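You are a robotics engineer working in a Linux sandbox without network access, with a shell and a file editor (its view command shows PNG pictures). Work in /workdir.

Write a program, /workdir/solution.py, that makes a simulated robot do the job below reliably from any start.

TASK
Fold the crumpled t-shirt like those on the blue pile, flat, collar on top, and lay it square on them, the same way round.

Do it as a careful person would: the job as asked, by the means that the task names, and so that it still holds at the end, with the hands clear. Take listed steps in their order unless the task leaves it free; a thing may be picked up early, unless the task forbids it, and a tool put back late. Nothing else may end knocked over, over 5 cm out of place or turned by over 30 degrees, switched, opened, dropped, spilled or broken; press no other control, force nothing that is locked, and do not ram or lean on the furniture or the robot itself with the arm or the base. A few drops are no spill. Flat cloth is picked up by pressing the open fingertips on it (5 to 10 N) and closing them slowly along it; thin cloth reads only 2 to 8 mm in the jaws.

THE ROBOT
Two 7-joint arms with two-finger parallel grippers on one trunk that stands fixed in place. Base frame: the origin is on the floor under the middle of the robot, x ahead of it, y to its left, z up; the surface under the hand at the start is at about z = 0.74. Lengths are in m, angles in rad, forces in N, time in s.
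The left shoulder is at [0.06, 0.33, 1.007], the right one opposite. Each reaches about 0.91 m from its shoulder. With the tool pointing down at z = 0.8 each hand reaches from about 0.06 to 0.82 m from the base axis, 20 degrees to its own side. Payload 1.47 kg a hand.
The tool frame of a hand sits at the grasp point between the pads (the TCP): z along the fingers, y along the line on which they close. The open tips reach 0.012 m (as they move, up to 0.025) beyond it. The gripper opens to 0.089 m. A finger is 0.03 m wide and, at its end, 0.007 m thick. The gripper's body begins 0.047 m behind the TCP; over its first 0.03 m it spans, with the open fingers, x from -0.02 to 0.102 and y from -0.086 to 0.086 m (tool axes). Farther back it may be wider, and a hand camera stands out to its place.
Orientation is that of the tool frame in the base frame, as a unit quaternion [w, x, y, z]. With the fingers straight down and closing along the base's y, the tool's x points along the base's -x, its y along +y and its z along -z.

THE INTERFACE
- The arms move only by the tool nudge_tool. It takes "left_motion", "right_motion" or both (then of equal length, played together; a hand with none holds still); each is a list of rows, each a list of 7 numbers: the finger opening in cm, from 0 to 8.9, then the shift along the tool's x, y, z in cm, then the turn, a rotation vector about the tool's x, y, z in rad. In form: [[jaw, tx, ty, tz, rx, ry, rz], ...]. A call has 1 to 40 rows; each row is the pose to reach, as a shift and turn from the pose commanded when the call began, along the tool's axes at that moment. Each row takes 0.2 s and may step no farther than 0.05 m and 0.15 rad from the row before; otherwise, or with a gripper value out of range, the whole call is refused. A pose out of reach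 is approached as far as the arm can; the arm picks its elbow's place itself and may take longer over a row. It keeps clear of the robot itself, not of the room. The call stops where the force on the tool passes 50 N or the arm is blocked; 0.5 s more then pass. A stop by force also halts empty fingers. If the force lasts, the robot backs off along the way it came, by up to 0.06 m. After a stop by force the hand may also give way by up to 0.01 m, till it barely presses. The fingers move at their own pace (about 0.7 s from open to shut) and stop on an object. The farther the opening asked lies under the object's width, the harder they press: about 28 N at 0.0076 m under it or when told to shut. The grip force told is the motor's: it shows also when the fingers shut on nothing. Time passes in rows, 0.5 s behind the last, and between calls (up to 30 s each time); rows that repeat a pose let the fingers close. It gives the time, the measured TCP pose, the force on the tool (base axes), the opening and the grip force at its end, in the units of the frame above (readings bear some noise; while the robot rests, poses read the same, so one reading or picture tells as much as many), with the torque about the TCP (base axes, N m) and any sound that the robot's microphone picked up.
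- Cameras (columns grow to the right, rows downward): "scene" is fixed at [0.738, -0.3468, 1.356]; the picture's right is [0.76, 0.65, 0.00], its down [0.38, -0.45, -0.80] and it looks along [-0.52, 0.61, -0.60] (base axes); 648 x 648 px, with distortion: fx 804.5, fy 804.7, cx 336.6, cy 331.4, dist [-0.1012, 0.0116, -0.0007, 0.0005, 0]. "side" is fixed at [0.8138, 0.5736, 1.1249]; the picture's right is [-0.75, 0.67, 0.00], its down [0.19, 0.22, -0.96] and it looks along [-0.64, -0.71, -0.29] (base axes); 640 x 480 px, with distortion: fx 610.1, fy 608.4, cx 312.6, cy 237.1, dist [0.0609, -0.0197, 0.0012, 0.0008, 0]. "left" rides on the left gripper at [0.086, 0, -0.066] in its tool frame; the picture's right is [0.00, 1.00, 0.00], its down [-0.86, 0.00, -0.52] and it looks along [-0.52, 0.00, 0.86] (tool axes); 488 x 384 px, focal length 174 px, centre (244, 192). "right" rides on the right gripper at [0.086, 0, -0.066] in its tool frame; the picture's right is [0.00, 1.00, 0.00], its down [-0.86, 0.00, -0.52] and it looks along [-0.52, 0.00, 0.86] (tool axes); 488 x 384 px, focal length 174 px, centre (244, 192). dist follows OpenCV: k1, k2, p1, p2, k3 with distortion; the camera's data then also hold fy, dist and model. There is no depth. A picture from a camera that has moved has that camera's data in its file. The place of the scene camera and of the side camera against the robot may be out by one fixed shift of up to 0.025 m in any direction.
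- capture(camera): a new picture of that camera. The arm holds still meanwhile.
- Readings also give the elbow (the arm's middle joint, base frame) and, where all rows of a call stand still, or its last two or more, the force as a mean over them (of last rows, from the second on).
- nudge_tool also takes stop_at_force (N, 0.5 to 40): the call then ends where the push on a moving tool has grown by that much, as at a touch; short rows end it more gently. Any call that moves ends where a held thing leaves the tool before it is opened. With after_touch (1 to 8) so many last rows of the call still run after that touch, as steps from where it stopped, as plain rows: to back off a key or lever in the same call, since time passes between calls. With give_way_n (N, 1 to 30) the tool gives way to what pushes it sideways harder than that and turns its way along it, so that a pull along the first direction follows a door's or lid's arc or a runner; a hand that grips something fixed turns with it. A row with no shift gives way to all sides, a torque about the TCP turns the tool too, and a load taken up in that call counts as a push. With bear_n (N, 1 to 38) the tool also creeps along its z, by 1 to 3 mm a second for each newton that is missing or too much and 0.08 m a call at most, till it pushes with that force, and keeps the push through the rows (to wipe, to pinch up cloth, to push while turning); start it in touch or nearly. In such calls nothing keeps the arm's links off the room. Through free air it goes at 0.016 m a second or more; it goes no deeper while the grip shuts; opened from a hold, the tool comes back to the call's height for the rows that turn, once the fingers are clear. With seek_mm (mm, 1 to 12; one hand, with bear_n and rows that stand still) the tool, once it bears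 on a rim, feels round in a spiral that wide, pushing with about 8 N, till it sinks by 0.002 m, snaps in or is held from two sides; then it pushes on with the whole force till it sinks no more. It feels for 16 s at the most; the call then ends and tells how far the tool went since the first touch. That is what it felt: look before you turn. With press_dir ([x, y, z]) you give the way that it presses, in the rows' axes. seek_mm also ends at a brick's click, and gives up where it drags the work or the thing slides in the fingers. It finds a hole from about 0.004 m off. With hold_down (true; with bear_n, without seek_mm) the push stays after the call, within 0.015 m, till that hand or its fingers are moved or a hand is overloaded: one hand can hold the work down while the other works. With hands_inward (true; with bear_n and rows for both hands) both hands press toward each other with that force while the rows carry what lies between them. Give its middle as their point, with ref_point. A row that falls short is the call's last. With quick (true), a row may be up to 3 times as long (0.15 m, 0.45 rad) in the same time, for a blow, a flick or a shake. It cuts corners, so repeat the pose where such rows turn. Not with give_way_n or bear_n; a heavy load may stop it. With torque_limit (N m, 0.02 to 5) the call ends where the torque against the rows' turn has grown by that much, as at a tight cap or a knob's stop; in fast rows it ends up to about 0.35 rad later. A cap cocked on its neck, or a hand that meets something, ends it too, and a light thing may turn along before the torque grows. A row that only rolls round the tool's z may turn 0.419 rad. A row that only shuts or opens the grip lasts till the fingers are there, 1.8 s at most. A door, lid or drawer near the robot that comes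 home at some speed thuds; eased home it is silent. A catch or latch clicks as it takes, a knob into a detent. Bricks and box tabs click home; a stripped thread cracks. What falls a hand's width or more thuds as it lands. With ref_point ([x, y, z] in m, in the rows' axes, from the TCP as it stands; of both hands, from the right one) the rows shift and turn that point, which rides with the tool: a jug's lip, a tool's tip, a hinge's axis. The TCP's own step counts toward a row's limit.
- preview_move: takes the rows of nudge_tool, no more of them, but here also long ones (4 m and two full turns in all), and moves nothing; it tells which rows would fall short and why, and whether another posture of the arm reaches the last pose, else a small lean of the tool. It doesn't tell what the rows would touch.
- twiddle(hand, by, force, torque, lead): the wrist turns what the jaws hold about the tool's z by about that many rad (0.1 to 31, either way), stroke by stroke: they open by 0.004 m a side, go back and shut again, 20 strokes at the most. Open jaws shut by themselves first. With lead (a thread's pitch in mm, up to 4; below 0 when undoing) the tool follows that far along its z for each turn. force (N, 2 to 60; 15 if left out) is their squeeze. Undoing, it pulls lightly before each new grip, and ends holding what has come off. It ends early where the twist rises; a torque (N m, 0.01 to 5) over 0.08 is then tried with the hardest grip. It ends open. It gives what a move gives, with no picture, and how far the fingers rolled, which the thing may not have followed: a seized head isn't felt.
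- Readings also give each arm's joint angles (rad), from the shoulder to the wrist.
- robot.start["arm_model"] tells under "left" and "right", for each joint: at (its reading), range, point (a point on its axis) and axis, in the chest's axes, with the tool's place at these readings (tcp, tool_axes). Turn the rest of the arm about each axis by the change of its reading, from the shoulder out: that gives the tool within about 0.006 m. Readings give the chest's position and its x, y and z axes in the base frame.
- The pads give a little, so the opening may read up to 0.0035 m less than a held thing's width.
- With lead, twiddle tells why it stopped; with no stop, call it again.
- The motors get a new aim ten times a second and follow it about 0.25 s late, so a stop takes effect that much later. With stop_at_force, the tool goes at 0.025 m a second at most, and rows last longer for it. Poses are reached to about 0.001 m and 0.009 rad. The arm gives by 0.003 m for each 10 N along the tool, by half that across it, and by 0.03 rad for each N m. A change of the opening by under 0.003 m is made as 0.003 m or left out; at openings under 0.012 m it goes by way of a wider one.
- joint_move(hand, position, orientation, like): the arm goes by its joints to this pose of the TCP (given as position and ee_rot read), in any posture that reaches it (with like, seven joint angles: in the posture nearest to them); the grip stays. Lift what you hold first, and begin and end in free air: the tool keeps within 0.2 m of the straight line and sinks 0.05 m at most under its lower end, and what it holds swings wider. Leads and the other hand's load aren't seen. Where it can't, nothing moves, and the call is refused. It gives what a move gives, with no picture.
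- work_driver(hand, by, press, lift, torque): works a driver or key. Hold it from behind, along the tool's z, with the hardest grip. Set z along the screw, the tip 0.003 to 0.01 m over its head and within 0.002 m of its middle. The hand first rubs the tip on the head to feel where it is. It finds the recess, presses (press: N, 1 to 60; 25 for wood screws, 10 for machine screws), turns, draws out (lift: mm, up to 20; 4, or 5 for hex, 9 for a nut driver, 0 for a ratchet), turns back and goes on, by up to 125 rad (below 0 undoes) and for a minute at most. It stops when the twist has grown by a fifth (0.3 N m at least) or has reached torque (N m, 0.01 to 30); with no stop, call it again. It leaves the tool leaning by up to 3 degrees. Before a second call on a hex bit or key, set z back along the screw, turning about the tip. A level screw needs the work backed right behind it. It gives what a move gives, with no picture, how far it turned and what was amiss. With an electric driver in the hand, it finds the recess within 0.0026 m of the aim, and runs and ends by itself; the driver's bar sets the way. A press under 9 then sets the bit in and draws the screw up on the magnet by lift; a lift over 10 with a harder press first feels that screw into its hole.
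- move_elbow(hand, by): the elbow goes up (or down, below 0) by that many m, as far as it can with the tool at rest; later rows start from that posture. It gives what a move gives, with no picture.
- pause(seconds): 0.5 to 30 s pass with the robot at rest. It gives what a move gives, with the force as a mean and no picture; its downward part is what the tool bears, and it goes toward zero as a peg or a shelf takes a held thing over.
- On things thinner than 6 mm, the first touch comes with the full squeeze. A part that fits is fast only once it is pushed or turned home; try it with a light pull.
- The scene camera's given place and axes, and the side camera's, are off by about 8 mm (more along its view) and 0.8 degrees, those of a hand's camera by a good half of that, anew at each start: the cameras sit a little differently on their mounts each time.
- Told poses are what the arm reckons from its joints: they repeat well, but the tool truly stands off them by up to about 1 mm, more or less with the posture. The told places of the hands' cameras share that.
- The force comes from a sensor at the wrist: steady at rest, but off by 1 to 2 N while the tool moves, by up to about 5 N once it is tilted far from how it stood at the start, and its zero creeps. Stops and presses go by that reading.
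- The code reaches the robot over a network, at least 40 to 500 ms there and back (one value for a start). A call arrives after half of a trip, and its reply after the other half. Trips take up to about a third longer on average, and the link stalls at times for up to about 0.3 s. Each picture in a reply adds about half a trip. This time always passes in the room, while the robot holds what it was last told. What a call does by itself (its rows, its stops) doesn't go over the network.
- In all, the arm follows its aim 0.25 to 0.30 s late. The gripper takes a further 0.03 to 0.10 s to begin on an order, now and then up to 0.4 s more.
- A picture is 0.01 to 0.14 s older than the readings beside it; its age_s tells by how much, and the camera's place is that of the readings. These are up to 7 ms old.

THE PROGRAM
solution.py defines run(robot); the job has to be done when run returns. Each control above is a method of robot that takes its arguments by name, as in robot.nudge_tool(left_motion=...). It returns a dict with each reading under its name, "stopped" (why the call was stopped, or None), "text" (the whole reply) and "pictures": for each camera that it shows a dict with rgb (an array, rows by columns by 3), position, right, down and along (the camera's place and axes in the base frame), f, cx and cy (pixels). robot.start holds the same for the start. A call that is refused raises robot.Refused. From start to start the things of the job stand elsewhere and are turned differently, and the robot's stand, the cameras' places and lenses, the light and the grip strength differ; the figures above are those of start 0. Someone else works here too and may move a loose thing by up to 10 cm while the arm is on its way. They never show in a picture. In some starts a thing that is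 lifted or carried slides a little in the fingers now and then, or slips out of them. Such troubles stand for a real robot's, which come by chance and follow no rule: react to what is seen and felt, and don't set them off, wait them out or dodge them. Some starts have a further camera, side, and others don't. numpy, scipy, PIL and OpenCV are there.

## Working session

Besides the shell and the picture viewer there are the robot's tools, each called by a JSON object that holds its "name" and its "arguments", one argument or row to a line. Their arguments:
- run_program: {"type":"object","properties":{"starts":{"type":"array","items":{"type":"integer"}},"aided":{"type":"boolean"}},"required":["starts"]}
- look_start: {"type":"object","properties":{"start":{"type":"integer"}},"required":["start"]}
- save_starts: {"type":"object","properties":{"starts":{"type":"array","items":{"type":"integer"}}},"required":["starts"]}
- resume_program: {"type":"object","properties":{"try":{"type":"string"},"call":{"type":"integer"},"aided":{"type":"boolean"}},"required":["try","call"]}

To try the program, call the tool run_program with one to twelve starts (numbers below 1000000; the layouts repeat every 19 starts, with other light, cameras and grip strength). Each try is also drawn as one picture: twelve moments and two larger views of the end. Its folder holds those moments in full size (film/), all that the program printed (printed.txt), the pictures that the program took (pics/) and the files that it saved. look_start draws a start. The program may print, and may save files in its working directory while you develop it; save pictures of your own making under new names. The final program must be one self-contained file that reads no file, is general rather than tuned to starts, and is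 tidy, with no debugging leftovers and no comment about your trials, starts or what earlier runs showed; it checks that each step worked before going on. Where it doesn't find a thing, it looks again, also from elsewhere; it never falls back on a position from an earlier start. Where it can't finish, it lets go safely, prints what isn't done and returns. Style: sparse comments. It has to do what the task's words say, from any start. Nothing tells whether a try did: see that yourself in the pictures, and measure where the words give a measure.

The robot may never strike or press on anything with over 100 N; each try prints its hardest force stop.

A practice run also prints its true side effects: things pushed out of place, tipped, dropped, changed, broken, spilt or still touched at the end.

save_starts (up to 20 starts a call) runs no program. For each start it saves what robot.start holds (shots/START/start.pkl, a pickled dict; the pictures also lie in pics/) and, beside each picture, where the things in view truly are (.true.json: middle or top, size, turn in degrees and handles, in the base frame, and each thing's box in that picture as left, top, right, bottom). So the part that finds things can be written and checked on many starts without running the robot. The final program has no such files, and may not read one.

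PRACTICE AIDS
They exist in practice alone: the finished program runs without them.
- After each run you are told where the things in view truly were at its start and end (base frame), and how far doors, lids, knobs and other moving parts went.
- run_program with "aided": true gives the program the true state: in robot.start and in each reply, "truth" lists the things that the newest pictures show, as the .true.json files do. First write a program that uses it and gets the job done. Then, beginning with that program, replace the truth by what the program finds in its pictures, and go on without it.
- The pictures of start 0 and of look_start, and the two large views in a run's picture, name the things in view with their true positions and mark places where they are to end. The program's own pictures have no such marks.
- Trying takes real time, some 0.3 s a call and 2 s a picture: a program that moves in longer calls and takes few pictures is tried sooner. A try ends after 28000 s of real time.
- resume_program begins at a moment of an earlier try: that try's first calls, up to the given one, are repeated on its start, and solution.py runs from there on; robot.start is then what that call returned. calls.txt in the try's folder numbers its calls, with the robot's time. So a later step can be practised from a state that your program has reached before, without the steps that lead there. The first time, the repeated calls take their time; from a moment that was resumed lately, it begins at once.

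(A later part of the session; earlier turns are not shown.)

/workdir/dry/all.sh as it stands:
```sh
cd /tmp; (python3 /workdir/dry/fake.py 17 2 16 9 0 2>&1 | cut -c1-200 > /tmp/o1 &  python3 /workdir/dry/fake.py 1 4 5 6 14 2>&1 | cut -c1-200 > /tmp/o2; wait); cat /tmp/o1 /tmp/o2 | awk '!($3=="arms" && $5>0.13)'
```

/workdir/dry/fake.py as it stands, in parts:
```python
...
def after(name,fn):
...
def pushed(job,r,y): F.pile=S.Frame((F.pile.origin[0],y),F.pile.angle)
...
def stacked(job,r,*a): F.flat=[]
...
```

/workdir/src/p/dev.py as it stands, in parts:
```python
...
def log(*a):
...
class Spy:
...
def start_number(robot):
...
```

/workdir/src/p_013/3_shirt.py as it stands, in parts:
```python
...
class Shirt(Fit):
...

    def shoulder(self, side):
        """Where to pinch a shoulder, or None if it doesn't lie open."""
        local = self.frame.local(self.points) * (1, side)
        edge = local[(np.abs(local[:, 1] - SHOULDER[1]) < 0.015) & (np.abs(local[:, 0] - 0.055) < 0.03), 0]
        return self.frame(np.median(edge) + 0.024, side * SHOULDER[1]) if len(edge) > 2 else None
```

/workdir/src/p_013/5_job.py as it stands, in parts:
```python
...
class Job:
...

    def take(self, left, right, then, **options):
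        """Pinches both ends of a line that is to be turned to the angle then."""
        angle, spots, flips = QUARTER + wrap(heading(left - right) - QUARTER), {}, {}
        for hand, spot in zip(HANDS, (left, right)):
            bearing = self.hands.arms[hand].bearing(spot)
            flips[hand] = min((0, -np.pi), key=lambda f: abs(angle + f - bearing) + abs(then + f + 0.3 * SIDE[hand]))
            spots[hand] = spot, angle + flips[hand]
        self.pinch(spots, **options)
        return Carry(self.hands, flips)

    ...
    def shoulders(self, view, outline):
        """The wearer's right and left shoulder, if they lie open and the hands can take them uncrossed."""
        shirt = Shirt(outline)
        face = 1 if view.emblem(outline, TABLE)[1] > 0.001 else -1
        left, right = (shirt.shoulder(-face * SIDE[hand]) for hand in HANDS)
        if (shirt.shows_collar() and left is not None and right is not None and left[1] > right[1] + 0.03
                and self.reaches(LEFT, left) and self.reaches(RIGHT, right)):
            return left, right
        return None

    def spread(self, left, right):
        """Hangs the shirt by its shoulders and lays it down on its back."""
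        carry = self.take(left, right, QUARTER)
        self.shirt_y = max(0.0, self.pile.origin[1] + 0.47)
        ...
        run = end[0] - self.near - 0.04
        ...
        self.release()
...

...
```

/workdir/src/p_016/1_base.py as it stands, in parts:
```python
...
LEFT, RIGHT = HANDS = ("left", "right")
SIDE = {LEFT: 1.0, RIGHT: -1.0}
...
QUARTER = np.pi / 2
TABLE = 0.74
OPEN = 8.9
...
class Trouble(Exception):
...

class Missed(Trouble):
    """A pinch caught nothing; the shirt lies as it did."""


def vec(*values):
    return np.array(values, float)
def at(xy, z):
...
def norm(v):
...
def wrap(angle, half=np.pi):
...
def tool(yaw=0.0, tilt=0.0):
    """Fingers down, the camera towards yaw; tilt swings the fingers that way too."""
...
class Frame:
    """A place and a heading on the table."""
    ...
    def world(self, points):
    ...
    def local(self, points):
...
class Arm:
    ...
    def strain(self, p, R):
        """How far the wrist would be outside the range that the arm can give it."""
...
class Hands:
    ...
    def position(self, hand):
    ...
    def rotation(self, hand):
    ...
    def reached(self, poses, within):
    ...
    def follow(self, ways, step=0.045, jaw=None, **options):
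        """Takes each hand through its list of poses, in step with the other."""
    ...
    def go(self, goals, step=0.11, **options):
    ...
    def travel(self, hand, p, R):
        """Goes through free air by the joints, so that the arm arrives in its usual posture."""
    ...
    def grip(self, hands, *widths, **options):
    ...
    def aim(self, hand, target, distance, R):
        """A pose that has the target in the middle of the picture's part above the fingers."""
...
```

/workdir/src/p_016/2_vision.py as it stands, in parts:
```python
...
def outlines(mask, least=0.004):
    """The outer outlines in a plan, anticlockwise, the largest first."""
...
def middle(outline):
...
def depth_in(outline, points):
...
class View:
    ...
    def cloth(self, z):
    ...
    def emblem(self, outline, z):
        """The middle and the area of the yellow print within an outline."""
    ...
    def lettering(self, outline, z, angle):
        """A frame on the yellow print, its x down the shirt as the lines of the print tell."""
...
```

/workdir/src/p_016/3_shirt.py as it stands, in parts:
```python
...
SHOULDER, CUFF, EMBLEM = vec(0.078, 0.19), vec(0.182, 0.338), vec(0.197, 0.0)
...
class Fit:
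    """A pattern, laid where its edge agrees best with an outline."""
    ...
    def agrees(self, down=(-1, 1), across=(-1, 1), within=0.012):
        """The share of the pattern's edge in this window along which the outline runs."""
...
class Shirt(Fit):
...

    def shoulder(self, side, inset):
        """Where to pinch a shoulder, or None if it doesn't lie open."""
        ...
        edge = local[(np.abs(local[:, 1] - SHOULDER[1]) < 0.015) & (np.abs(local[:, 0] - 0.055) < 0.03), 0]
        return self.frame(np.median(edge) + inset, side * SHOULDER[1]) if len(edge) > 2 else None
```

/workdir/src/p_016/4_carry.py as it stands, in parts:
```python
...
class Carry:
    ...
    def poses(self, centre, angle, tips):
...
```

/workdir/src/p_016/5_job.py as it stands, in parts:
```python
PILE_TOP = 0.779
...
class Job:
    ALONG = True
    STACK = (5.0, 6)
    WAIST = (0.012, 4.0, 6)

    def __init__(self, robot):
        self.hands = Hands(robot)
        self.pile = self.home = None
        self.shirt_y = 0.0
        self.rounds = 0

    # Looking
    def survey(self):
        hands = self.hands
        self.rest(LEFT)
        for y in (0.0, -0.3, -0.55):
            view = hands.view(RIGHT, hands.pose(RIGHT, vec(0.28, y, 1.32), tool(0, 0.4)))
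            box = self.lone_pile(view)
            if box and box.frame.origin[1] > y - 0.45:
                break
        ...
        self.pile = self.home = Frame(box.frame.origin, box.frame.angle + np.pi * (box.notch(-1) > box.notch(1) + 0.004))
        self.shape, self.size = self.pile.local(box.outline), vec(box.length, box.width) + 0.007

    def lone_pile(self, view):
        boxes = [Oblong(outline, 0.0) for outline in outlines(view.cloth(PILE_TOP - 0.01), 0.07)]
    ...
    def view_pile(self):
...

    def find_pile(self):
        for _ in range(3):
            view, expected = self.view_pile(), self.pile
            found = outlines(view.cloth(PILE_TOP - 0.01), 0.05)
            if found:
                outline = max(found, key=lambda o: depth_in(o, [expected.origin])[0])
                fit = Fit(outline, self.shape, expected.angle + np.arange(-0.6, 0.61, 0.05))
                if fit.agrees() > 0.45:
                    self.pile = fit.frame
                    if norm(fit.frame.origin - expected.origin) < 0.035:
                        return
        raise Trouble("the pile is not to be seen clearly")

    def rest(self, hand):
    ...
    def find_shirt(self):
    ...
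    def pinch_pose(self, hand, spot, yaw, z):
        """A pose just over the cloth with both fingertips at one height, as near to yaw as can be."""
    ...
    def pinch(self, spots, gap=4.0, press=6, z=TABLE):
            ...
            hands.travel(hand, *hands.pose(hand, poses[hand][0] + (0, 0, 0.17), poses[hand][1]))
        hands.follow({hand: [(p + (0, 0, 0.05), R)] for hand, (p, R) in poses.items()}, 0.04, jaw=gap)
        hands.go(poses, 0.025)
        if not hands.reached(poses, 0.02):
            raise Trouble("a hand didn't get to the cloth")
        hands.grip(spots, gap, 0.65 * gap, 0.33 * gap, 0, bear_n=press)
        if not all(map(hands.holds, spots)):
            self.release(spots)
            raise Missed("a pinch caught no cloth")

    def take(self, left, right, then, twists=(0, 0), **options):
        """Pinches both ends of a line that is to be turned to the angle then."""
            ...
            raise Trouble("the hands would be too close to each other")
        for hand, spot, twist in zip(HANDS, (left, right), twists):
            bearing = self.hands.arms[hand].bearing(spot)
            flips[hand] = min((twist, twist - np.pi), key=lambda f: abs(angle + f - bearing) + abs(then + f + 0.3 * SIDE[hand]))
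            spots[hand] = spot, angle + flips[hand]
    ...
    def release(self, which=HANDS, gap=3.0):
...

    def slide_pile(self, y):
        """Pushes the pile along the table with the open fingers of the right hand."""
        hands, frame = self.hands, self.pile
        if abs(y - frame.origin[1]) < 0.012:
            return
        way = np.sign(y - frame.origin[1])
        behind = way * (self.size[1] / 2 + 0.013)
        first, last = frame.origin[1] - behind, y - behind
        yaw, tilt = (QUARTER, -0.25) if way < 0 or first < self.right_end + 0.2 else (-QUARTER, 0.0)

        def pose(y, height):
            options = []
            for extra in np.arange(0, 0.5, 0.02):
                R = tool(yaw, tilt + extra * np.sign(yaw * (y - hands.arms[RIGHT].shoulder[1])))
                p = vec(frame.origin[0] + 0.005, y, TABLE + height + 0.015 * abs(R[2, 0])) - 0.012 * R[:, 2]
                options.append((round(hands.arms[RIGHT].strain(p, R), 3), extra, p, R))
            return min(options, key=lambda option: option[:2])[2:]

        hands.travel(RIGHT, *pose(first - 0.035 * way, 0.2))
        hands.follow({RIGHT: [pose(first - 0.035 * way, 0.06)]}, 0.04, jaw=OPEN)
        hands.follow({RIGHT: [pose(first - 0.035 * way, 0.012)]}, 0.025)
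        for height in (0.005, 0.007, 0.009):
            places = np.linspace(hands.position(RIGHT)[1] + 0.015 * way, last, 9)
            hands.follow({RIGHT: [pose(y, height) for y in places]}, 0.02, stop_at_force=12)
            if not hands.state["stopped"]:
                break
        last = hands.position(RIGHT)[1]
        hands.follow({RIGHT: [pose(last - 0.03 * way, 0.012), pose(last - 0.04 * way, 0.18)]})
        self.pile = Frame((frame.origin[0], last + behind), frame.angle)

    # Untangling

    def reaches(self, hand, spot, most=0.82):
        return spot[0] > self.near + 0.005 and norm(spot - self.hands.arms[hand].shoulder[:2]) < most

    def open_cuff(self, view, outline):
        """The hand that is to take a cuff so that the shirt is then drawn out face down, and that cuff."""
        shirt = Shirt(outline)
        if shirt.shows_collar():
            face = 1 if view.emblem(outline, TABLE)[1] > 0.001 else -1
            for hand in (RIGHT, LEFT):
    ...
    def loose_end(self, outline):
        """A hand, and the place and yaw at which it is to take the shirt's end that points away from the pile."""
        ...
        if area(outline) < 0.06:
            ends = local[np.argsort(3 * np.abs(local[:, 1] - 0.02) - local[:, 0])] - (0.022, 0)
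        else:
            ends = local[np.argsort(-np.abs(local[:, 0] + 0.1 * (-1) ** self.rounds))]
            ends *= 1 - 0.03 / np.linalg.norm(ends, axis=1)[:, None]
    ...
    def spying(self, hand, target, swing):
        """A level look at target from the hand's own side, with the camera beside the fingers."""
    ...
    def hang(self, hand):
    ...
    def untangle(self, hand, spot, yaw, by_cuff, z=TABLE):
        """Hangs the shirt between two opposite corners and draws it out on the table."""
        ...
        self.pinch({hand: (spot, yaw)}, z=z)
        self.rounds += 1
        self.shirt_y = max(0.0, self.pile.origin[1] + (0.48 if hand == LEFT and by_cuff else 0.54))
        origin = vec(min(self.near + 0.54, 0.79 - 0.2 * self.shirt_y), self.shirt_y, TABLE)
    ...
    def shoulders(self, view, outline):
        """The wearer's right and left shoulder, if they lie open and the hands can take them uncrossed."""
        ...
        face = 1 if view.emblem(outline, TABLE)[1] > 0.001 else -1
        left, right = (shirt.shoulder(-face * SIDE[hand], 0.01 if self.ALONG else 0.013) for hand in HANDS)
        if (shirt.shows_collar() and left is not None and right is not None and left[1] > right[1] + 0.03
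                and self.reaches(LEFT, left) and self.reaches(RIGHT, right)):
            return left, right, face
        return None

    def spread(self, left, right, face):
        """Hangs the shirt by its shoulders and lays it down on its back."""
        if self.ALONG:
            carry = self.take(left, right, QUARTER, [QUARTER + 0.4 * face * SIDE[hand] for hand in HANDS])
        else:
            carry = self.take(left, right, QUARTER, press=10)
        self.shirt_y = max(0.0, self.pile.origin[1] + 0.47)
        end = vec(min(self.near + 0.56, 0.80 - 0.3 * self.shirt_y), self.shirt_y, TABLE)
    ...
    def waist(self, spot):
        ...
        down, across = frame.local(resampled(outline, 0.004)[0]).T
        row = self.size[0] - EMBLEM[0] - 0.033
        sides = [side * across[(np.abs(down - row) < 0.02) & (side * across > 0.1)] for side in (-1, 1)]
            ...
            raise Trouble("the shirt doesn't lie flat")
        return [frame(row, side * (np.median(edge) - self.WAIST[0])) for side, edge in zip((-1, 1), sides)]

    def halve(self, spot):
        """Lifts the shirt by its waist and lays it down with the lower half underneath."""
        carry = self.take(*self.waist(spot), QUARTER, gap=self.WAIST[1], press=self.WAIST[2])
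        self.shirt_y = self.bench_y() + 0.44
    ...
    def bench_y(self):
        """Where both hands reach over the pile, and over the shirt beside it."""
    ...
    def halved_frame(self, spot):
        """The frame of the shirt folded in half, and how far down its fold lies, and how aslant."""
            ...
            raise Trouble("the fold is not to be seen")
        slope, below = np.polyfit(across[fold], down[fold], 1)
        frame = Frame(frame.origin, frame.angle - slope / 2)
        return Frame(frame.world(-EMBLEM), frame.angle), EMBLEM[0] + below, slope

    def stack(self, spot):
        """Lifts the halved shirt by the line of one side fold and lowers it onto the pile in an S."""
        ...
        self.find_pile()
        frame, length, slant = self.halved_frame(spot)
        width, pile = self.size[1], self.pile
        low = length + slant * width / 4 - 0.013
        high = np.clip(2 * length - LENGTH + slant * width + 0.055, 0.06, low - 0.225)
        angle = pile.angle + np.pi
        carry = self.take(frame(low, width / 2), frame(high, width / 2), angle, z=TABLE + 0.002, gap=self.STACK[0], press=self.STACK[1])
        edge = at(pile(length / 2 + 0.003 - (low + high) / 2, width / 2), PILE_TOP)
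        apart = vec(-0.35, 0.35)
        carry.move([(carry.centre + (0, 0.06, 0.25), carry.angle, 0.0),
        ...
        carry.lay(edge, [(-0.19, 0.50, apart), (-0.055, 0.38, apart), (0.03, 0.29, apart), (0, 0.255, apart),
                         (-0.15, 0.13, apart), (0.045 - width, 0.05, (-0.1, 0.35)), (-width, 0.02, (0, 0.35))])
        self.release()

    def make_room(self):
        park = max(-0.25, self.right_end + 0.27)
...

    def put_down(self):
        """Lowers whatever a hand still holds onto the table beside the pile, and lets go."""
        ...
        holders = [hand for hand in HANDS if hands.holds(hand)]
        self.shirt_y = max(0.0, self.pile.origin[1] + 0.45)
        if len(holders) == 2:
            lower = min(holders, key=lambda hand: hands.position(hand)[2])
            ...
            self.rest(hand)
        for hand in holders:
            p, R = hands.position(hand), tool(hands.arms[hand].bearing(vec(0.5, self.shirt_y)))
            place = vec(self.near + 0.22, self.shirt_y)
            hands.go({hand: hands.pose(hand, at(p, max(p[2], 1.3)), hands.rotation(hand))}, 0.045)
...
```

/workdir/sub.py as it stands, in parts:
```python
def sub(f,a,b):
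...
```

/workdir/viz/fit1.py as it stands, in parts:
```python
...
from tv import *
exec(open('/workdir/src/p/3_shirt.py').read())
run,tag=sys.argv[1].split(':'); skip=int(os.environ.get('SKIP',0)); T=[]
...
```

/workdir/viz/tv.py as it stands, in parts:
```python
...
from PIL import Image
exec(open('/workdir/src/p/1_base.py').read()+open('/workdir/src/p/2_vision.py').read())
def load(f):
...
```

View /workdir/viz/a.png

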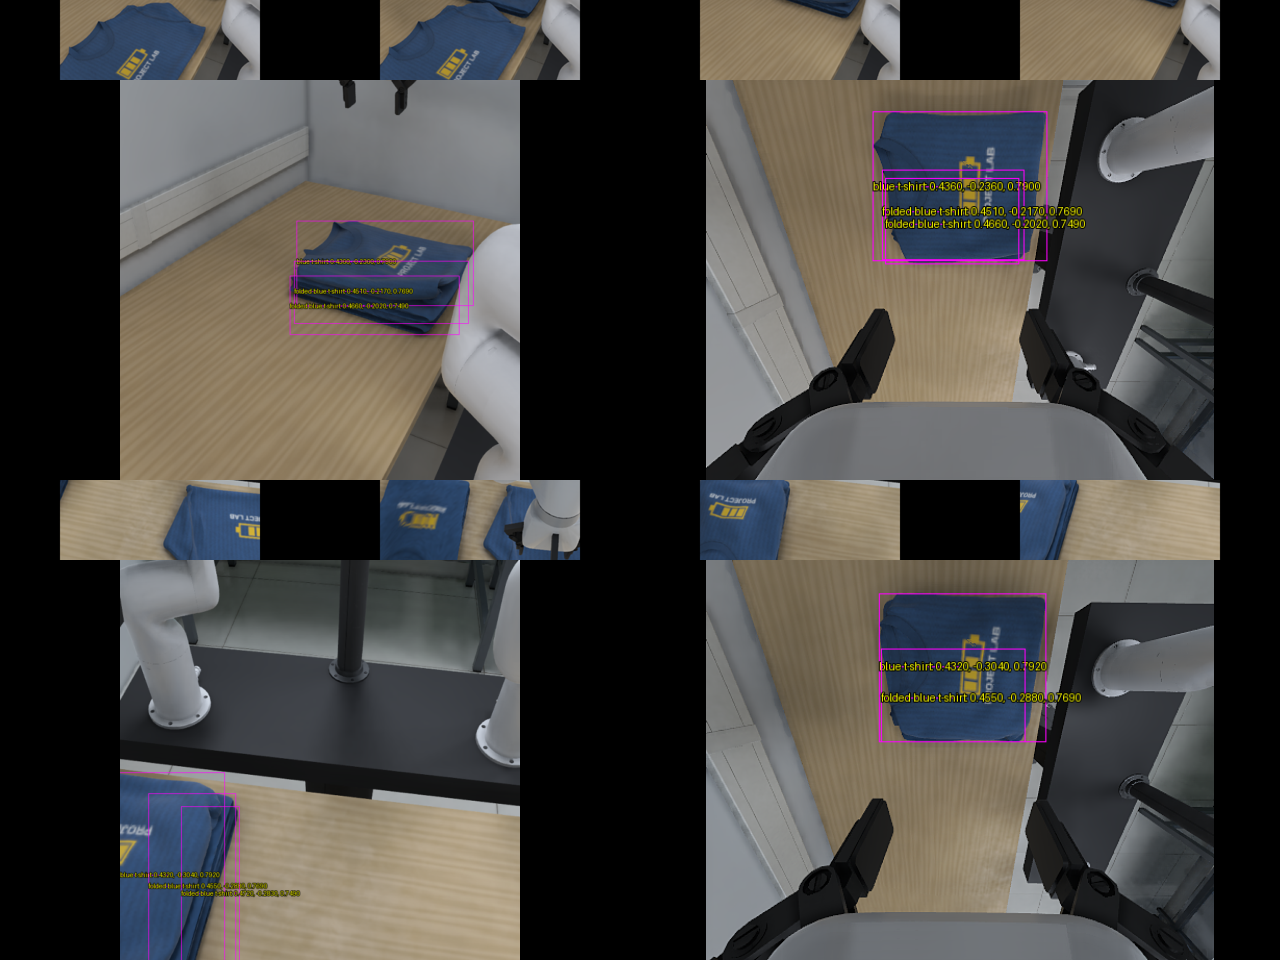

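```bash
cd /workdir; cat sub.py; PYTHONPATH=/workdir python3 - <<'EOF'
from sub import sub
sub('1_base.py', '''class Missed(Trouble):
    """A pinch caught nothing; the shirt lies as it did."""


''', '')
sub('5_job.py', '''    ALONG = True
    STACK = (5.0, 6)
    WAIST = (0.012, 4.0, 6)

    def __init__(self, robot):
        self.hands = Hands(robot)
        self.pile = self.home = None
        self.shirt_y = 0.0
        self.rounds = 0
''', '''    GAP = 6.0

    def __init__(self, robot):
        self.hands = Hands(robot)
        self.failures = Trouble, robot.Refused, ValueError
        self.pile = self.home = None
        self.right_end = -np.inf
        self.shirt_y = 0.0
        self.slid = self.stacked = False
        self.hangs = self.spreads = self.troubles = 0
''')
sub('5_job.py', '''    def find_pile(self):
        for _ in range(3):
            view, expected = self.view_pile(), self.pile
            found = outlines(view.cloth(PILE_TOP - 0.01), 0.05)
            if found:
                outline = max(found, key=lambda o: depth_in(o, [expected.origin])[0])
                fit = Fit(outline, self.shape, expected.angle + np.arange(-0.6, 0.61, 0.05))
                if fit.agrees() > 0.45:
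                    self.pile = fit.frame
                    if norm(fit.frame.origin - expected.origin) < 0.035:
                        return
        raise Trouble("the pile is not to be seen clearly")
''', '''    def pile_outline(self, view, z):
        return max(outlines(view.cloth(z), 0.05), key=lambda o: depth_in(o, [self.pile.origin])[0], default=None)

    def find_pile(self):
        """Whether the pile is to be seen clearly; if not, it is taken to lie where it was left."""
        for _ in range(3):
            expected = self.pile
            outline = self.pile_outline(self.view_pile(), PILE_TOP + (0.01 if self.stacked else -0.01))
            fit = outline is not None and Fit(outline, self.shape, expected.angle + np.arange(-0.6, 0.61, 0.05))
            if fit and fit.agrees() > 0.45:
                self.pile = fit.frame
                self.home = self.home if self.slid else self.pile
                if norm(fit.frame.origin - expected.origin) < 0.035:
                    return True
        return False

    def lies_neatly(self, slack=0.0):
        """Whether the shirt keeps within the pile's edges, with its print upright in the middle."""
        view = self.view_pile()
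        outline = self.pile_outline(view, PILE_TOP + 0.017)
        if outline is None or view.emblem(outline, PILE_TOP)[1] < 0.0025:
            return False
        beyond = np.abs(self.pile.local(outline)).max(0) - self.size / 2
        mark = view.lettering(outline, PILE_TOP + 0.025, self.pile.angle + np.pi)
        astray = np.abs(self.pile.local(mark.origin) - (self.size[0] / 2 - EMBLEM[0], 0))
        askew = abs(wrap(mark.angle - self.pile.angle - np.pi))
        return max(*beyond, *astray) < 0.02 + slack and askew < 0.12 + 5 * slack
''')
sub('5_job.py', '''        hands.follow({hand: [(p + (0, 0, 0.05), R)] for hand, (p, R) in poses.items()}, 0.04, jaw=gap)
        hands.go(poses, 0.025)
        if not hands.reached(poses, 0.02):
            raise Trouble("a hand didn't get to the cloth")
        hands.grip(spots, gap, 0.65 * gap, 0.33 * gap, 0, bear_n=press)
        if not all(map(hands.holds, spots)):
            self.release(spots)
            raise Missed("a pinch caught no cloth")
''', '''        for gap in (gap, gap + 1.5):
            hands.follow({hand: [(p + (0, 0, 0.05), R)] for hand, (p, R) in poses.items()}, 0.04, jaw=gap)
            hands.go(poses, 0.025)
            if not hands.reached(poses, 0.02):
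                raise Trouble("a hand didn't get to the cloth")
            hands.grip(spots, gap, 0.65 * gap, 0.33 * gap, 0, bear_n=press)
            if all(map(hands.holds, spots)):
                return
            self.release(spots)
        raise Trouble("a pinch caught no cloth")
''')
s=open('/workdir/src/p/5_job.py').read()
a=s.index('    def slide_pile(self, y):'); b=s.index('    # Untangling')
s=s[:a]+'''    def slide_pile(self, y):
        """Pushes the pile along the table with the open fingers of the right hand; tells if it is then seen."""
        self.rest(LEFT)
        seen = self.find_pile()
        for _ in range(3):
            if abs(y - self.pile.origin[1]) < 0.015:
                break
            self.push(vec(self.home.origin[0], y))
            seen = self.find_pile()
        return seen

    def push(self, goal):
        hands, arm = self.hands, self.hands.arms[RIGHT]
        way = np.sign(goal[1] - self.pile.origin[1])
        behind = vec(-0.008, way * (self.size[1] / 2 + 0.013))
        first, last = self.pile.origin - behind - (0, 0.035 * way), goal - behind
        facing = 1 if first[1] < self.right_end + 0.125 else -way

        def pose(spot, height):
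            options = []
            for lean in np.arange(0, 0.5, 0.02):
                R = tool(facing * QUARTER, facing * (0.08 * way + lean * np.sign(spot[1] - arm.shoulder[1])))
                p = at(spot, TABLE + height + 0.015 * abs(R[2, 0])) - 0.012 * R[:, 2]
                options.append((round(arm.strain(p, R), 3), lean, p, R))
            return min(options, key=lambda option: option[:2])[2:]

        hands.travel(RIGHT, *pose(first, 0.2))
        hands.follow({RIGHT: [pose(first, 0.06)]}, 0.04, jaw=OPEN)
        hands.follow({RIGHT: [pose(first, 0.012)]}, 0.025)
        self.slid, stalls = True, 0
        while stalls < 4:
            here = hands.position(RIGHT)[:2]
            spots = np.linspace(here + (0, 0.01 * way), last, 9)
            hands.follow({RIGHT: [pose(spot, 0.002 + 0.001 * stalls) for spot in spots]}, 0.02, stop_at_force=15)
            spot = hands.position(RIGHT)[:2] + 0.012 * hands.rotation(RIGHT)[:2, 2]
            stalls = stalls + 1 if way * (hands.position(RIGHT)[1] - here[1]) < 0.008 else 0
            if way * (last[1] - spot[1]) < 0.006:
                break
        self.pile = Frame(spot + behind, self.pile.angle)
        hands.follow({RIGHT: [pose(spot - (0, 0.03 * way), 0.012), pose(spot - (0, 0.04 * way), 0.18)]})

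'''+s[b:]
a=s.index('    def make_room(self):'); b=s.index('    def put_down(self):')
s=s[:a]+'    # The whole job\n\n'+s[b:]
open('/workdir/src/p/5_job.py','w').write(s)
sub('5_job.py', '''            ends = local[np.argsort(3 * np.abs(local[:, 1] - 0.02) - local[:, 0])] - (0.022, 0)
''','''            inset = 0.022 + 0.01 * (self.troubles % 3)
            ends = local[np.argsort(3 * np.abs(local[:, 1] - 0.02) - local[:, 0])] - (inset, 0)
''')
sub('5_job.py', "0.1 * (-1) ** self.rounds", "0.1 * (-1) ** (self.hangs + self.troubles)")
sub('5_job.py', "        self.rounds += 1\n", "        self.hangs, self.spreads, self.stacked = self.hangs + 1, 0, False\n")
sub('5_job.py', "shirt.shoulder(-face * SIDE[hand], 0.01 if self.ALONG else 0.013)", "shirt.shoulder(-face * SIDE[hand])")
sub('5_job.py', "            return left, right, face\n", "            return left, right\n")
sub('3_shirt.py', "def shoulder(self, side, inset):", "def shoulder(self, side):")
sub('3_shirt.py', "np.median(edge) + inset,", "np.median(edge) + 0.013,")
sub('5_job.py', '''    def spread(self, left, right, face):''', '''    def spread(self, left, right):''')
sub('5_job.py', '''        if self.ALONG:
            carry = self.take(left, right, QUARTER, [QUARTER + 0.4 * face * SIDE[hand] for hand in HANDS])
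        else:
            carry = self.take(left, right, QUARTER, press=10)
''', '''        self.spreads += 1
        carry = self.take(left, right, QUARTER, press=10)
''')
sub('5_job.py', "def take(self, left, right, then, twists=(0, 0), **options):", "def take(self, left, right, then, **options):")
sub('5_job.py', '''        for hand, spot, twist in zip(HANDS, (left, right), twists):''', '''        for hand, spot in zip(HANDS, (left, right)):''')
sub('5_job.py', "min((twist, twist - np.pi), key", "min((0, -np.pi), key")
sub('5_job.py', "EMBLEM[0] - 0.033", "EMBLEM[0] - 0.019")
sub('5_job.py', "self.WAIST[0]", "0.016")
sub('5_job.py', "gap=self.WAIST[1], press=self.WAIST[2]", "gap=4.5, press=10")
sub('5_job.py', '''        slope, below = np.polyfit(across[fold], down[fold], 1)
''', '''        slope, below = np.polyfit(across[fold], down[fold], 1)
        if abs(slope) > 0.08 or not -0.025 < EMBLEM[0] + below - self.size[0] < 0.012:
            raise Trouble("the fold across the shirt is out of true")
''')
sub('5_job.py', '''        self.rest(LEFT)
        self.slide_pile(self.bench_y())
        self.find_pile()
        frame, length, slant = self.halved_frame(spot)
''', '''        self.halved_frame(spot)
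        if not self.slide_pile(self.bench_y()):
            raise Trouble("the pile is not to be seen clearly")
        frame, length, slant = self.halved_frame(spot)
''')
sub('5_job.py', '''        carry = self.take(frame(low, width / 2), frame(high, width / 2), angle, z=TABLE + 0.002, gap=self.STACK[0], press=self.STACK[1])
        edge = at(pile(length / 2 + 0.003 - (low + high) / 2, width / 2), PILE_TOP)
''', '''        line = [frame(down, width / 2 + 0.005) for down in (low, high)]
        carry = self.take(*line, angle, z=TABLE + 0.002, gap=self.GAP, press=10)
        edge = at(pile(length / 2 + 0.003 - (low + high) / 2, width / 2 + 0.012), PILE_TOP)
''')
sub('5_job.py', '''(-width, 0.02, (0, 0.35))])
        self.release()
''', '''(-width, 0.02, (0, 0.35))])
        self.release()
        self.stacked = True
''')
open('/workdir/src/p/6_run.py','w').write('''
    def recover(self, trouble):
        print("Trouble:", trouble)
        self.troubles += 1
        for _ in range(3):
            try:
                return self.put_down()
            except self.failures as again:
                print("Trouble in letting go:", again)

    def advance(self):
        """Takes the shirt a stage further; True once it has been folded onto the pile."""
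        park = max(-0.25, self.right_end + 0.27)
        if self.pile.origin[1] > park + 0.03:
            self.slide_pile(min(park, self.home.origin[1]))
        view, outline = (None, None) if self.stacked else self.find_shirt()
        if outline is None:
            self.untangle(RIGHT, self.pile.origin, 0.0, False, PILE_TOP + 0.01)
        elif shoulders := self.spreads < 2 and self.shoulders(view, outline):
            self.stack(self.halve(self.spread(*shoulders)))
            return True
        elif cuff := self.open_cuff(view, outline):
            self.untangle(*cuff, 0.0, True)
        else:
            self.untangle(*self.loose_end(outline), self.hangs == 0)
        return False

    def persist(self, step, times):
        for _ in range(times):
            try:
                if step():
                    return True
            except self.failures as trouble:
                self.recover(trouble)
        return False

    def bring_pile_home(self):
        self.slide_pile(self.home.origin[1])
        return norm(self.pile.origin - self.home.origin) < 0.035

    def work(self):
        """Does the job, and tells what is left undone."""
        if not self.persist(self.survey, 2):
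            return ["the pile of folded shirts wasn't found, so the shirt isn't folded"]
        for _ in range(4):
            folded = self.persist(self.advance, 8)
            neat = folded and self.persist(self.lies_neatly, 1)
            home = self.persist(self.bring_pile_home, 2)
            neat = neat and self.persist(lambda: self.lies_neatly(0.005), 1)
            if neat or not folded:
                break
        checks = ((folded, "the shirt isn't folded"), (neat, "the shirt doesn't lie square on the pile"),
                  (home, "the pile isn't back in its place"))
        return [fault for passed, fault in checks if not passed]


def run(robot):
    job = Job(robot)
    undone = job.work()
    for hand in HANDS:
        job.persist(lambda: job.rest(hand), 1)
    print("Not done: " + "; ".join(undone) + "." if undone else "The shirt lies folded on the pile.")
''')
sub('5_job.py', '''        self.shape, self.size = self.pile.local(box.outline), vec(box.length, box.width) + 0.007
''', '''        self.shape, self.size = self.pile.local(box.outline), vec(box.length, box.width) + 0.007
        return True
''')
EOF
cat build.sh; sed -n 1,200p dry/fake.py | cut -c1-220
```

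```text
def sub(f,a,b):
    f='/workdir/src/p/'+f
    s=open(f).read(); assert s.count(a)==1,(f,a,s.count(a)); open(f,'w').write(s.replace(a,b))
cd /workdir/src/p; cat [1-6]_*.py ${1:+dev.py $1.py} > /workdir/solution.py; cd /tmp; python3 -c "import sys; sys.path.insert(0,'/workdir'); import solution"
# kinematic fake robot with a toy renderer
import pickle, numpy as np, sys, json, cv2, os
from scipy.spatial.transform import Rotation as Rot
sys.path.insert(0,'/workdir'); import solution as S
PILES=[(.554,-.374),(.454,-.274),(.404,-.524),(.554,-.374),(.554,-.574),(.554,-.274),(.504,-.624),(.454,-.474),(.454,-.724),(.454,-.774),(.5,-.52),(.454,-.674),(.454,-.674),(.404,-.524),(.504,-.674),(.454,-.474),(.404,-.
class Refused(Exception): pass
def ik(arm,p,R,q,n=25):
    q=np.array(q,float)
    for _ in range(n):
        p1,R1,pts,ax=arm.forward(q); miss=np.r_[p-p1,0.3*S.rotvec(R@R1.T)]
        if S.norm(miss)<5e-4 : break
        J=np.vstack([np.cross(ax,p1-pts).T,0.3*ax.T])
        for _2 in range(3):
            inv=J.T@np.linalg.inv(J@J.T+(1e-4+0.02*S.norm(miss))*np.eye(6))
            st=inv@miss-0.0*q[2]*(np.eye(7)-inv@J)[:,2]*(_<n-8)
            hit=((q+st<arm.limits[:,0]+.03)|(q+st>arm.limits[:,1]-.03))&(np.abs(J).sum(0)>0)
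            if not hit.any(): break
            J[:,hit]=0
        q=np.clip(q+st*min(1,.4/(np.abs(st).max()+1e-9)),arm.limits[:,0]+.03,arm.limits[:,1]-.03)
    p1,R1,*_=arm.forward(q)
    return q,S.norm(np.r_[p-p1,0.3*S.rotvec(R@R1.T)])
def segd(A,B):
    a=np.vstack([np.linspace(A[i],A[i+1],6) for i in range(len(A)-1)]); b=np.vstack([np.linspace(B[i],B[i+1],6) for i in range(len(B)-1)])
    return np.linalg.norm(a[:,None]-b,axis=2).min()
class Fake:
    Refused=Refused
    def __init__(s,i):
        s.sid=i
        s.start=pickle.load(open(f'/workdir/shots/{i%19}/start.pkl','rb'))
        T=sum([json.load(open(f'/workdir/shots/{i%19}/pics/000_{c}.true.json'))['things'] for c in ('right','left','scene')],[])
        c=PILES[i%19]; s.pile=S.Frame(c,0.017); s.home=np.array(c[:2])
        t=[t for t in T if t['name']=='blue t-shirt']; s.heap=np.array(t[0]['centre'][:2] if t else s.home+(0,.45))
        s.flat=[(s.heap+np.array([(0.11*np.cos(a),0.15*np.sin(a)) for a in np.arange(0,6.28,.2)]),0.745,'b')]
        s.hang=None; s.lays=0
        s.st=dict(s.start); s.arm={h:S.Arm(s.start,h) for h in S.HANDS}; s.n=0; s.notes={}
    def who(s):
        f=sys._getframe(1); n=[]
        while f:
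            if f.f_code.co_filename.endswith('solution.py') and f.f_code.co_name not in ('play','follow','go','call','move','travel','grip'): n.append(f'{f.f_code.co_name}:{f.f_lineno}')
            f=f.f_back
        return '<'.join(n[:2])
    def note(s,kind,val,*info):
        k=(s.n,s.who(),kind)
        if val>s.notes.get(k,(-9,))[0]: s.notes[k]=(round(float(val),3),*info)
    def setp(s,h,p,R):
        q0=np.array(s.st[h+'_joint angles']); q,e=ik(s.arm[h],p,R,q0)
        if e>0.008:
            s.note('short '+h,e,p.round(2).tolist(),q.round(1).tolist())
            q2=s.arm[h].posture(p,R); q2,e2=ik(s.arm[h],p,R,q2)
            if e2<e-0.005: q=q2
        x,y,z,w=Rot.from_matrix(R).as_quat(); s.st[h+'_position']=p.tolist(); s.st[h+'_ee_rot']=[w,x,y,z]; s.st[h+'_joint angles']=q.tolist()
    def clear(s):
        C={}
        for h in S.HANDS:
            p,R,pts,ax=s.arm[h].forward(np.array(s.st[h+'_joint angles'])); C[h]=[pts[1],pts[3],pts[4],pts[6],p-0.06*R[:,2]]
            low=min(pts[3][2],pts[4][2],pts[6][2],(p+R@S.CAMERA)[2]+.03)
            wall=min(pts[2][1],pts[3][1],pts[4][1],pts[6][1],(p+R@S.CAMERA)[1]+.03,(p+R@(0,.05,-.06))[1]+.02,(p+R@(0,-.05,-.06))[1]+.02)-(s.home[1]-.41)
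            if wall<0.06: s.note('wall',0.06-wall,round(wall,3),p.round(2).tolist(),np.round(s.st[h+'_joint angles'],1).tolist())
            if abs(s.st[h+'_joint angles'][2])>1.2: s.note('drift '+h,abs(s.st[h+'_joint angles'][2]),p.round(2).tolist(),np.round(s.st[h+'_joint angles'],1).tolist())
            if low<0.82: s.note('low '+h,0.82-low)
        d=segd(C['left'],C['right'])
        if d<0.17: s.note('arms',0.17-d,round(d,3))
    def nudge_tool(s,left_motion=None,right_motion=None,quick=False,**k):
        s.st=dict(s.st); s.n+=1
        M={h:m for h,m in (('left',left_motion),('right',right_motion)) if m}; n=len(next(iter(M.values()))); assert 1<=n<=40
        B={h:(np.array(s.st[h+'_position']),Rot.from_quat(np.roll(s.st[h+'_ee_rot'],-1)).as_matrix()) for h in M}; L=dict(B); f=3 if quick else 1
        for i in range(n):
            for h,m in M.items():
                r=m[i]; p0,R0=B[h]; lp,lR=L[h]
                p=p0+R0@np.array(r[1:4])/100; R=R0@Rot.from_rotvec(r[4:]).as_matrix()
                assert 0<=r[0]<=8.9
                assert np.linalg.norm(p-lp)<=0.05*f and Rot.from_matrix(lR.T@R).magnitude()<=0.15*f,(np.linalg.norm(p-lp),Rot.from_matrix(lR.T@R).magnitude())
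                s.setp(h,p,R); L[h]=p,R; s.st[h+'_opening']=max(0.004,r[0]/100)
            s.clear()
        s.st['time']=round(s.st['time']+0.2*n+0.8,1); s.st['stopped']=None
        return s.st
    def joint_move(s,hand,position,orientation,like):
        s.st=dict(s.st); s.n+=1; s.st[hand+'_joint angles']=like; w,x,y,z=orientation
        s.setp(hand,np.array(position),Rot.from_quat([x,y,z,w]).as_matrix()); s.clear(); s.st['time']+=3; s.st['stopped']=None; return s.st
    def capture(s,camera):
        s.n+=1; h=camera; p=np.array(s.st[h+'_position']); R=Rot.from_quat(np.roll(s.st[h+'_ee_rot'],-1)).as_matrix()
        a=np.array([-.52,0,.86]); a/=S.norm(a); d=np.array([-a[2],0,a[0]]); A=R@np.array([(0,1,0),d,a]).T; eye=p+R@S.CAMERA
        r,c=np.indices((384,488)); rays=np.dstack([(c-244)/174,(r-192)/174,np.ones(r.shape)])@A.T
        im=np.full((384,488,3),120,'u1'); col={'w':(190,140,90),'b':(40,70,160),'y':(220,200,40)}
        x,y=s.home; sq=np.array([(1,1),(-1,1),(-1,-1),(1,-1)])
        P=[(np.array([(x-.225,y-.41),(x+.47,y-.41),(x+.47,y+1.18),(x-.225,y+1.18)]),.74,'w')]+s.flat
        o=np.array([(.165,.139),(-.179,.139),(-.179,-.139),(.165,-.139),(.179,-.07),(.165,-.03),(.165,.03),(.179,.07)])
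        P+=[(s.pile.world(o),.77,'b'),(s.pile.world(sq*.032+(-.05,0)),.779,'y')]+getattr(s,'top',[])
        for poly,z,k in P:
            t=(z-eye[2])/np.minimum(rays[...,2],-1e-4); q=eye[:2]+rays[...,:2]*t[...,None]
            ij=np.clip((q-S.CORNER)/S.CELL,-9,9999).astype('f4')
            m=cv2.remap(S.filled(poly),ij[...,::-1].copy(),None,cv2.INTER_NEAREST); im[m>0]=col[k]
        if s.hang:
            top=np.array(s.st[s.hang+'_position']); tip=top+(0.03,0.02,-0.76)
            for u in np.linspace(0,1,300):
                v=(tip+u*(top-tip)-eye)@A
                if v[2]>0.05: cv2.circle(im,tuple(np.clip(np.array([244,192])+174*v[:2]/v[2],-999,999).astype(int).tolist()),int(174*min(.08,.003+u*.4)/v[2]),col['b'],-1)
        st=dict(s.st); st['pictures']={h:dict(rgb=im,position=eye.tolist(),right=A[:,0].tolist(),down=A[:,1].tolist(),along=A[:,2].tolist(),f=174.,cx=244.,cy=192.)}; st['truth']=None
        return st
    def pause(s,seconds): s.n+=1; s.st=dict(s.st); s.st['time']+=seconds; return s.st
def after(name,fn):
    o=getattr(S.Job,name)
    def w(job,*a,**k): r=o(job,*a,**k); fn(job,r,*a); return r
    setattr(S.Job,name,w)
sq=np.array([(1,1),(-1,1),(-1,-1),(1,-1)])
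def face(c,poly): fr=S.Frame(c+(.197,0),np.pi); F.flat=[(fr.world(poly),.744,'b'),(fr.world(S.EMBLEM+(.022,.05)*sq),.745,'y')]
def hang(job,r,hand): F.hang=hand; F.flat=[]
def laid(job,r,*a):
    F.hang=None; g=[job.hands.position(h)[:2] for h in S.HANDS]; c=(g[0]+g[1])/2
    v=S.vec(.678,-.235)-S.vec(.18,.364); fr=S.Frame((0,0),S.heading(g[0]-g[1])-S.heading(v)); fr.origin=c-fr.world(S.vec(.43,.064))
    P=S.SHIRT.copy(); k=S.unit(S.heading(v)+S.QUARTER); dd=(P-S.vec(.43,.064))@k
    fr.origin=c-(fr.world(S.vec(.43,.064))-fr.origin); 
    if fr.world(S.vec(0,0))[0]>c[0]:
        fr=S.Frame((0,0),S.heading(g[0]-g[1])-S.heading(v*(1,-1))); fr.origin=c-fr.world(S.vec(.43,-.064))
    m=-1 if a[0]=='left' and a[3] and F.lays else 1; F.lays+=1
    fr=S.Frame((0,0),0.68*m); fr.origin=c-fr.world(S.vec(.43,-.064*m))+(0.03,0)
    F.flat=[(fr.world(P),.744,'b')]
    if a[0]=='left' and F.lays==1: fr=S.Frame((0,0),-0.68); fr.origin=c-fr.world(S.vec(.43,.064))+(.03,0); F.flat=[(fr.world(P),.744,'b'),(fr.world(S.EMBLEM+(.022,.05)*sq),.745,'y')]
after('hang',hang); after('untangle',laid)
after('spread',lambda job,r,*a: face(r,np.clip(S.SHIRT,(-9,-.28),(9,.28))))
after('halve',lambda job,r,*a: face(r,np.clip(S.SHIRT,(-9,-.28),(0.372,.28))))
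def pushed(job,r,y): F.pile=S.Frame((F.pile.origin[0],y),F.pile.angle)
after('slide_pile',pushed)
def stacked(job,r,*a): F.flat=[]
after('stack',stacked)
if __name__=='__main__':
    os.makedirs('/tmp/dry',exist_ok=True); os.chdir('/tmp/dry')
    for i in sys.argv[1:]:
        S.LOGF=open(f'/tmp/dry/log{i}.txt','w')
        F=Fake(int(i)); S.run(F); print('==',i,F.home.round(2),'time',round(F.st['time']),'calls',F.n)
        for k,v in F.notes.items(): print('  ',*k,*v)
        t=open(f'/tmp/dry/log{i}.txt').read()
        if 'TROUBLE' in t: print(t[t.index('TROUBLE'):][:330])
        if 'FAIL' in t: print(t[t.index('FAIL'):])
```

```bash
cd /workdir; PYTHONPATH=/workdir python3 - <<'EOF'
from sub import sub
sub('5_job.py', '''        self.shirt_y = max(0.0, self.pile.origin[1] + 0.45)
        if len(holders) == 2:''', '''        if len(holders) == 2:''')
sub('5_job.py', '''        for hand in holders:
            p, R = hands.position(hand), tool(''', '''        for hand in holders:
            self.shirt_y = max(0.0, self.pile.origin[1] + 0.45)
            p, R = hands.position(hand), tool(''')
sub('5_job.py', "behind = vec(-0.008,", "behind = vec(-0.005,")
sub('5_job.py', "if abs(y - self.pile.origin[1]) < 0.015:", "if abs(y - self.pile.origin[1]) < 0.02:")
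s=open('dry/fake.py').read()
s=s.replace("def pushed(job,r,y): F.pile=S.Frame((F.pile.origin[0],y),F.pile.angle)\nafter('slide_pile',pushed)","def pushed(job,r,g): F.pile=S.Frame(g,F.pile.angle); F.top=[(F.pile.world(sq*(.022,.05)+(-.015,0)),.8,'y')] if job.stacked else []\nafter('push',pushed)")
s=s.replace("def stacked(job,r,*a): F.flat=[]","def stacked(job,r,*a): F.flat=[]; F.top=[(F.pile.world(sq*(.022,.05)+(-.015,0)),.8,'y')]")
s=s.replace("def hang(job,r,hand): F.hang=hand; F.flat=[]","def hang(job,r,hand): F.hang=hand; F.flat=[]; F.top=[]")
s=s.replace("(0.372,.28)","(0.356,.28)")
s=s.replace("(s.pile.world(sq*.032+(-.05,0)),.779,'y')]+getattr(s,'top',[])","*(getattr(s,'top',[]) or [(s.pile.world(sq*.032+(-.05,0)),.779,'y')])]")
open('dry/fake.py','w').write(s)
open('src/p/e10.py','w').write('''class Enough(BaseException): pass
def neat_numbers(job, view):
    outline = job.pile_outline(view, PILE_TOP + 0.017); L = job.pile.local(outline)
    mark = view.lettering(outline, PILE_TOP + 0.025, job.pile.angle + np.pi)
    return ('beyond far,left', L.max(0) - job.size / 2, 'near,right', -L.min(0) - job.size / 2, 'print', job.pile.local(mark.origin) - (job.size[0] / 2 - EMBLEM[0], 0),
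            wrap(mark.angle - job.pile.angle - np.pi), round(view.emblem(outline, PILE_TOP)[1], 4))
def harness(robot, limit):
    spy = Spy(robot); job = Job(spy); spy.mounts = job.hands.mounts; hands = job.hands
    def wrap_(name, tag=None, after=None, before=None):
        o = getattr(job, name)
        def attempt(*a, **k):
            if before: before(*a)
            old = spy.tag; spy.tag = tag or old
            try: r = o(*a, **k)
            finally: spy.tag = old
            if after: after(r, *a)
            return r
        setattr(job, name, attempt)
    last = {}
    def timeup(*a):
        log('ADVANCE', hands.state['time'])
        if hands.state['time'] > limit: raise Enough
    wrap_('survey', after=lambda r: log('SURVEY', job.near, job.right_end, job.size, job.home.origin, job.home.angle, hands.mounts[RIGHT] * 1000))
    wrap_('view_pile', after=lambda r: last.update(view=r))
    wrap_('find_shirt', 'open'); wrap_('waist', 'flat'); wrap_('advance', before=timeup)
    wrap_('halved_frame', 'half', lambda r, *a: log('HALF', r[1], r[2]))
    wrap_('find_pile', 'pile', lambda r: log('PILE', r, job.pile.origin, job.pile.angle))
    wrap_('catch', after=lambda r, *a: log('SPAN', r))
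    def judged(r, *a):
        try: log('NEAT', r, *neat_numbers(job, last['view']))
        except Exception as e: log('NEAT', r, repr(e))
        if not a and job.EXTRA: job.EXTRA()
    wrap_('lies_neatly', 'end', judged)
    wrap_('recover', before=lambda t: log('TROUBLE', repr(t)[:160], [f.name for f in traceback.extract_tb(t.__traceback__) if f.name != 'attempt'][1:6]))
    job.EXTRA = None
    return spy, job, hands
def run(robot):
    sid = start_number(robot); k = (sid // 19) % 12
    spy, job, hands = harness(robot, 470)
    job.GAP = (6.0, 7.0)[k % 2]; log('variant', k, job.GAP)
    def level():
        spy.tag = 'level'
        hands.view(LEFT, job.spying(LEFT, at(job.pile.origin + (0, 0.04), 0.87), -0.15)); spy.tag = ''
        hands.go({LEFT: (hands.position(LEFT) + (0, 0.05, 0.15), hands.rotation(LEFT))})
        job.rest(LEFT)
    job.EXTRA = level
    try:
        undone = job.work(); log('UNDONE', undone)
        spy.tag = 'side'
        for yaw in (-0.5, -1.5): hands.view(RIGHT, hands.aim(RIGHT, at(job.pile.origin, PILE_TOP), 0.36, tool(yaw, 0.8)))
        if k % 3 == 0 and not undone:
            spy.tag = 'pat'
            for x in (-0.14, 0.11):
                p, R = job.pinch_pose(RIGHT, job.pile(x, -0.115), QUARTER, PILE_TOP + 0.02)
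                hands.travel(RIGHT, p + (0, 0, 0.12), R); hands.follow({RIGHT: [(p + (0, 0, 0.04), R)]}, 0.04, jaw=5.0)
                hands.follow({RIGHT: [(p - (0, 0, 0.03), R)]}, 0.02, stop_at_force=4)
                hands.follow({RIGHT: [(p + (0, 0, 0.12), R)]})
                job.view_pile()
        job.rest(RIGHT)
    except Enough: log('ENOUGH')
    except Exception: log('FAIL', traceback.format_exc()[-400:])
''')
EOF
sh build.sh e10; sh dry/all.sh; grep -h -e NEAT -e UNDONE -e HALF /tmp/dry/log0.txt
```

```text
== 17 [ 0.4  -0.02] time 285 calls 151
   65 untangle:893<advance:1043 drift left 1.254 [0.39, 0.63, 1.3] [1.2, -0.4, -1.3, 1.1, -0.6, 2.0, -2.0]
   66 lay:553<untangle:900 drift left 2.069 [0.72, 0.69, 0.78] [2.1, -1.3, -2.1, 1.1, -1.2, 1.0, -1.6]
   67 release:733<untangle:902 drift left 2.069 [0.72, 0.69, 0.78] [2.1, -1.3, -2.1, 1.1, -1.2, 1.0, -1.6]
   68 release:738<untangle:902 drift left 2.032 [0.71, 0.68, 0.82] [2.1, -1.2, -2.0, 1.2, -1.2, 1.1, -1.6]
   120 view:247<view_pile:626 arms 0.053 0.117
== 2 [ 0.4  -0.52] time 235 calls 122
   37 lay:553<untangle:900 drift right 1.241 [0.54, -0.36, 0.97] [1.1, 0.1, -1.2, 2.0, 0.1, 1.1, -1.7]
   91 view:247<view_pile:626 arms 0.052 0.118
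== 16 [ 0.4  -0.67] time 238 calls 122
   91 view:247<view_pile:626 arms 0.051 0.119
== 9 [ 0.45 -0.77] time 240 calls 124
== 0 [ 0.55 -0.37] time 398 calls 209
   205 view:247<run:1190 drift right 2.546 [0.29, -0.26, 0.76] [-0.3, -1.2, 2.5, 2.9, -0.1, 0.6, 3.0]
   205 view:247<run:1190 low right 0.059
== 1 [ 0.45 -0.27] time 272 calls 143
   57 untangle:893<advance:1043 drift left 1.402 [0.42, 0.52, 1.3] [1.3, -0.3, -1.4, 1.0, -0.3, 2.1, -1.8]
   58 lay:553<untangle:900 drift left 2.231 [0.75, 0.58, 0.78] [2.3, -1.2, -2.2, 1.1, -1.0, 1.0, -1.5]
   59 release:733<untangle:902 drift left 2.231 [0.75, 0.58, 0.78] [2.3, -1.2, -2.2, 1.1, -1.0, 1.0, -1.5]
   60 release:738<untangle:902 drift left 2.197 [0.74, 0.57, 0.82] [2.3, -1.1, -2.2, 1.1, -1.0, 1.1, -1.5]
   112 view:247<view_pile:626 arms 0.056 0.114
== 4 [ 0.55 -0.57] time 233 calls 122
   106 view:247<run:1190 short right 0.011 [0.3, -0.44, 0.73] [2.2, -1.4, 3.0, 2.8, 2.1, 2.6, 2.4]
   106 view:247<run:1190 drift right 2.974 [0.29, -0.44, 0.74] [2.2, -1.4, 3.0, 2.8, 2.1, 2.6, 2.4]
   106 view:247<run:1190 low right 0.094
== 5 [ 0.55 -0.27] time 403 calls 210
== 6 [ 0.5  -0.62] time 235 calls 122
   91 view:247<view_pile:626 arms 0.048 0.122
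   106 view:247<run:1190 short right 0.012 [0.25, -0.48, 0.73] [-3.0, -1.5, -3.0, 2.8, -1.8, 2.4, -2.2]
   106 view:247<run:1190 drift right 2.974 [0.25, -0.47, 0.74] [-3.0, -1.5, -3.0, 2.8, -1.8, 2.4, -2.2]
   106 view:247<run:1190 low right 0.093
== 14 [ 0.5  -0.67] time 236 calls 122
   91 view:247<view_pile:626 arms 0.048 0.122
   106 view:247<run:1190 drift right 2.92 [0.26, -0.53, 0.74] [-0.6, -1.6, -2.9, 2.9, -0.0, 0.3, -3.0]
   106 view:247<run:1190 low right 0.093
UNDONE ["the shirt isn't folded", "the shirt doesn't lie square on the pile"]
```

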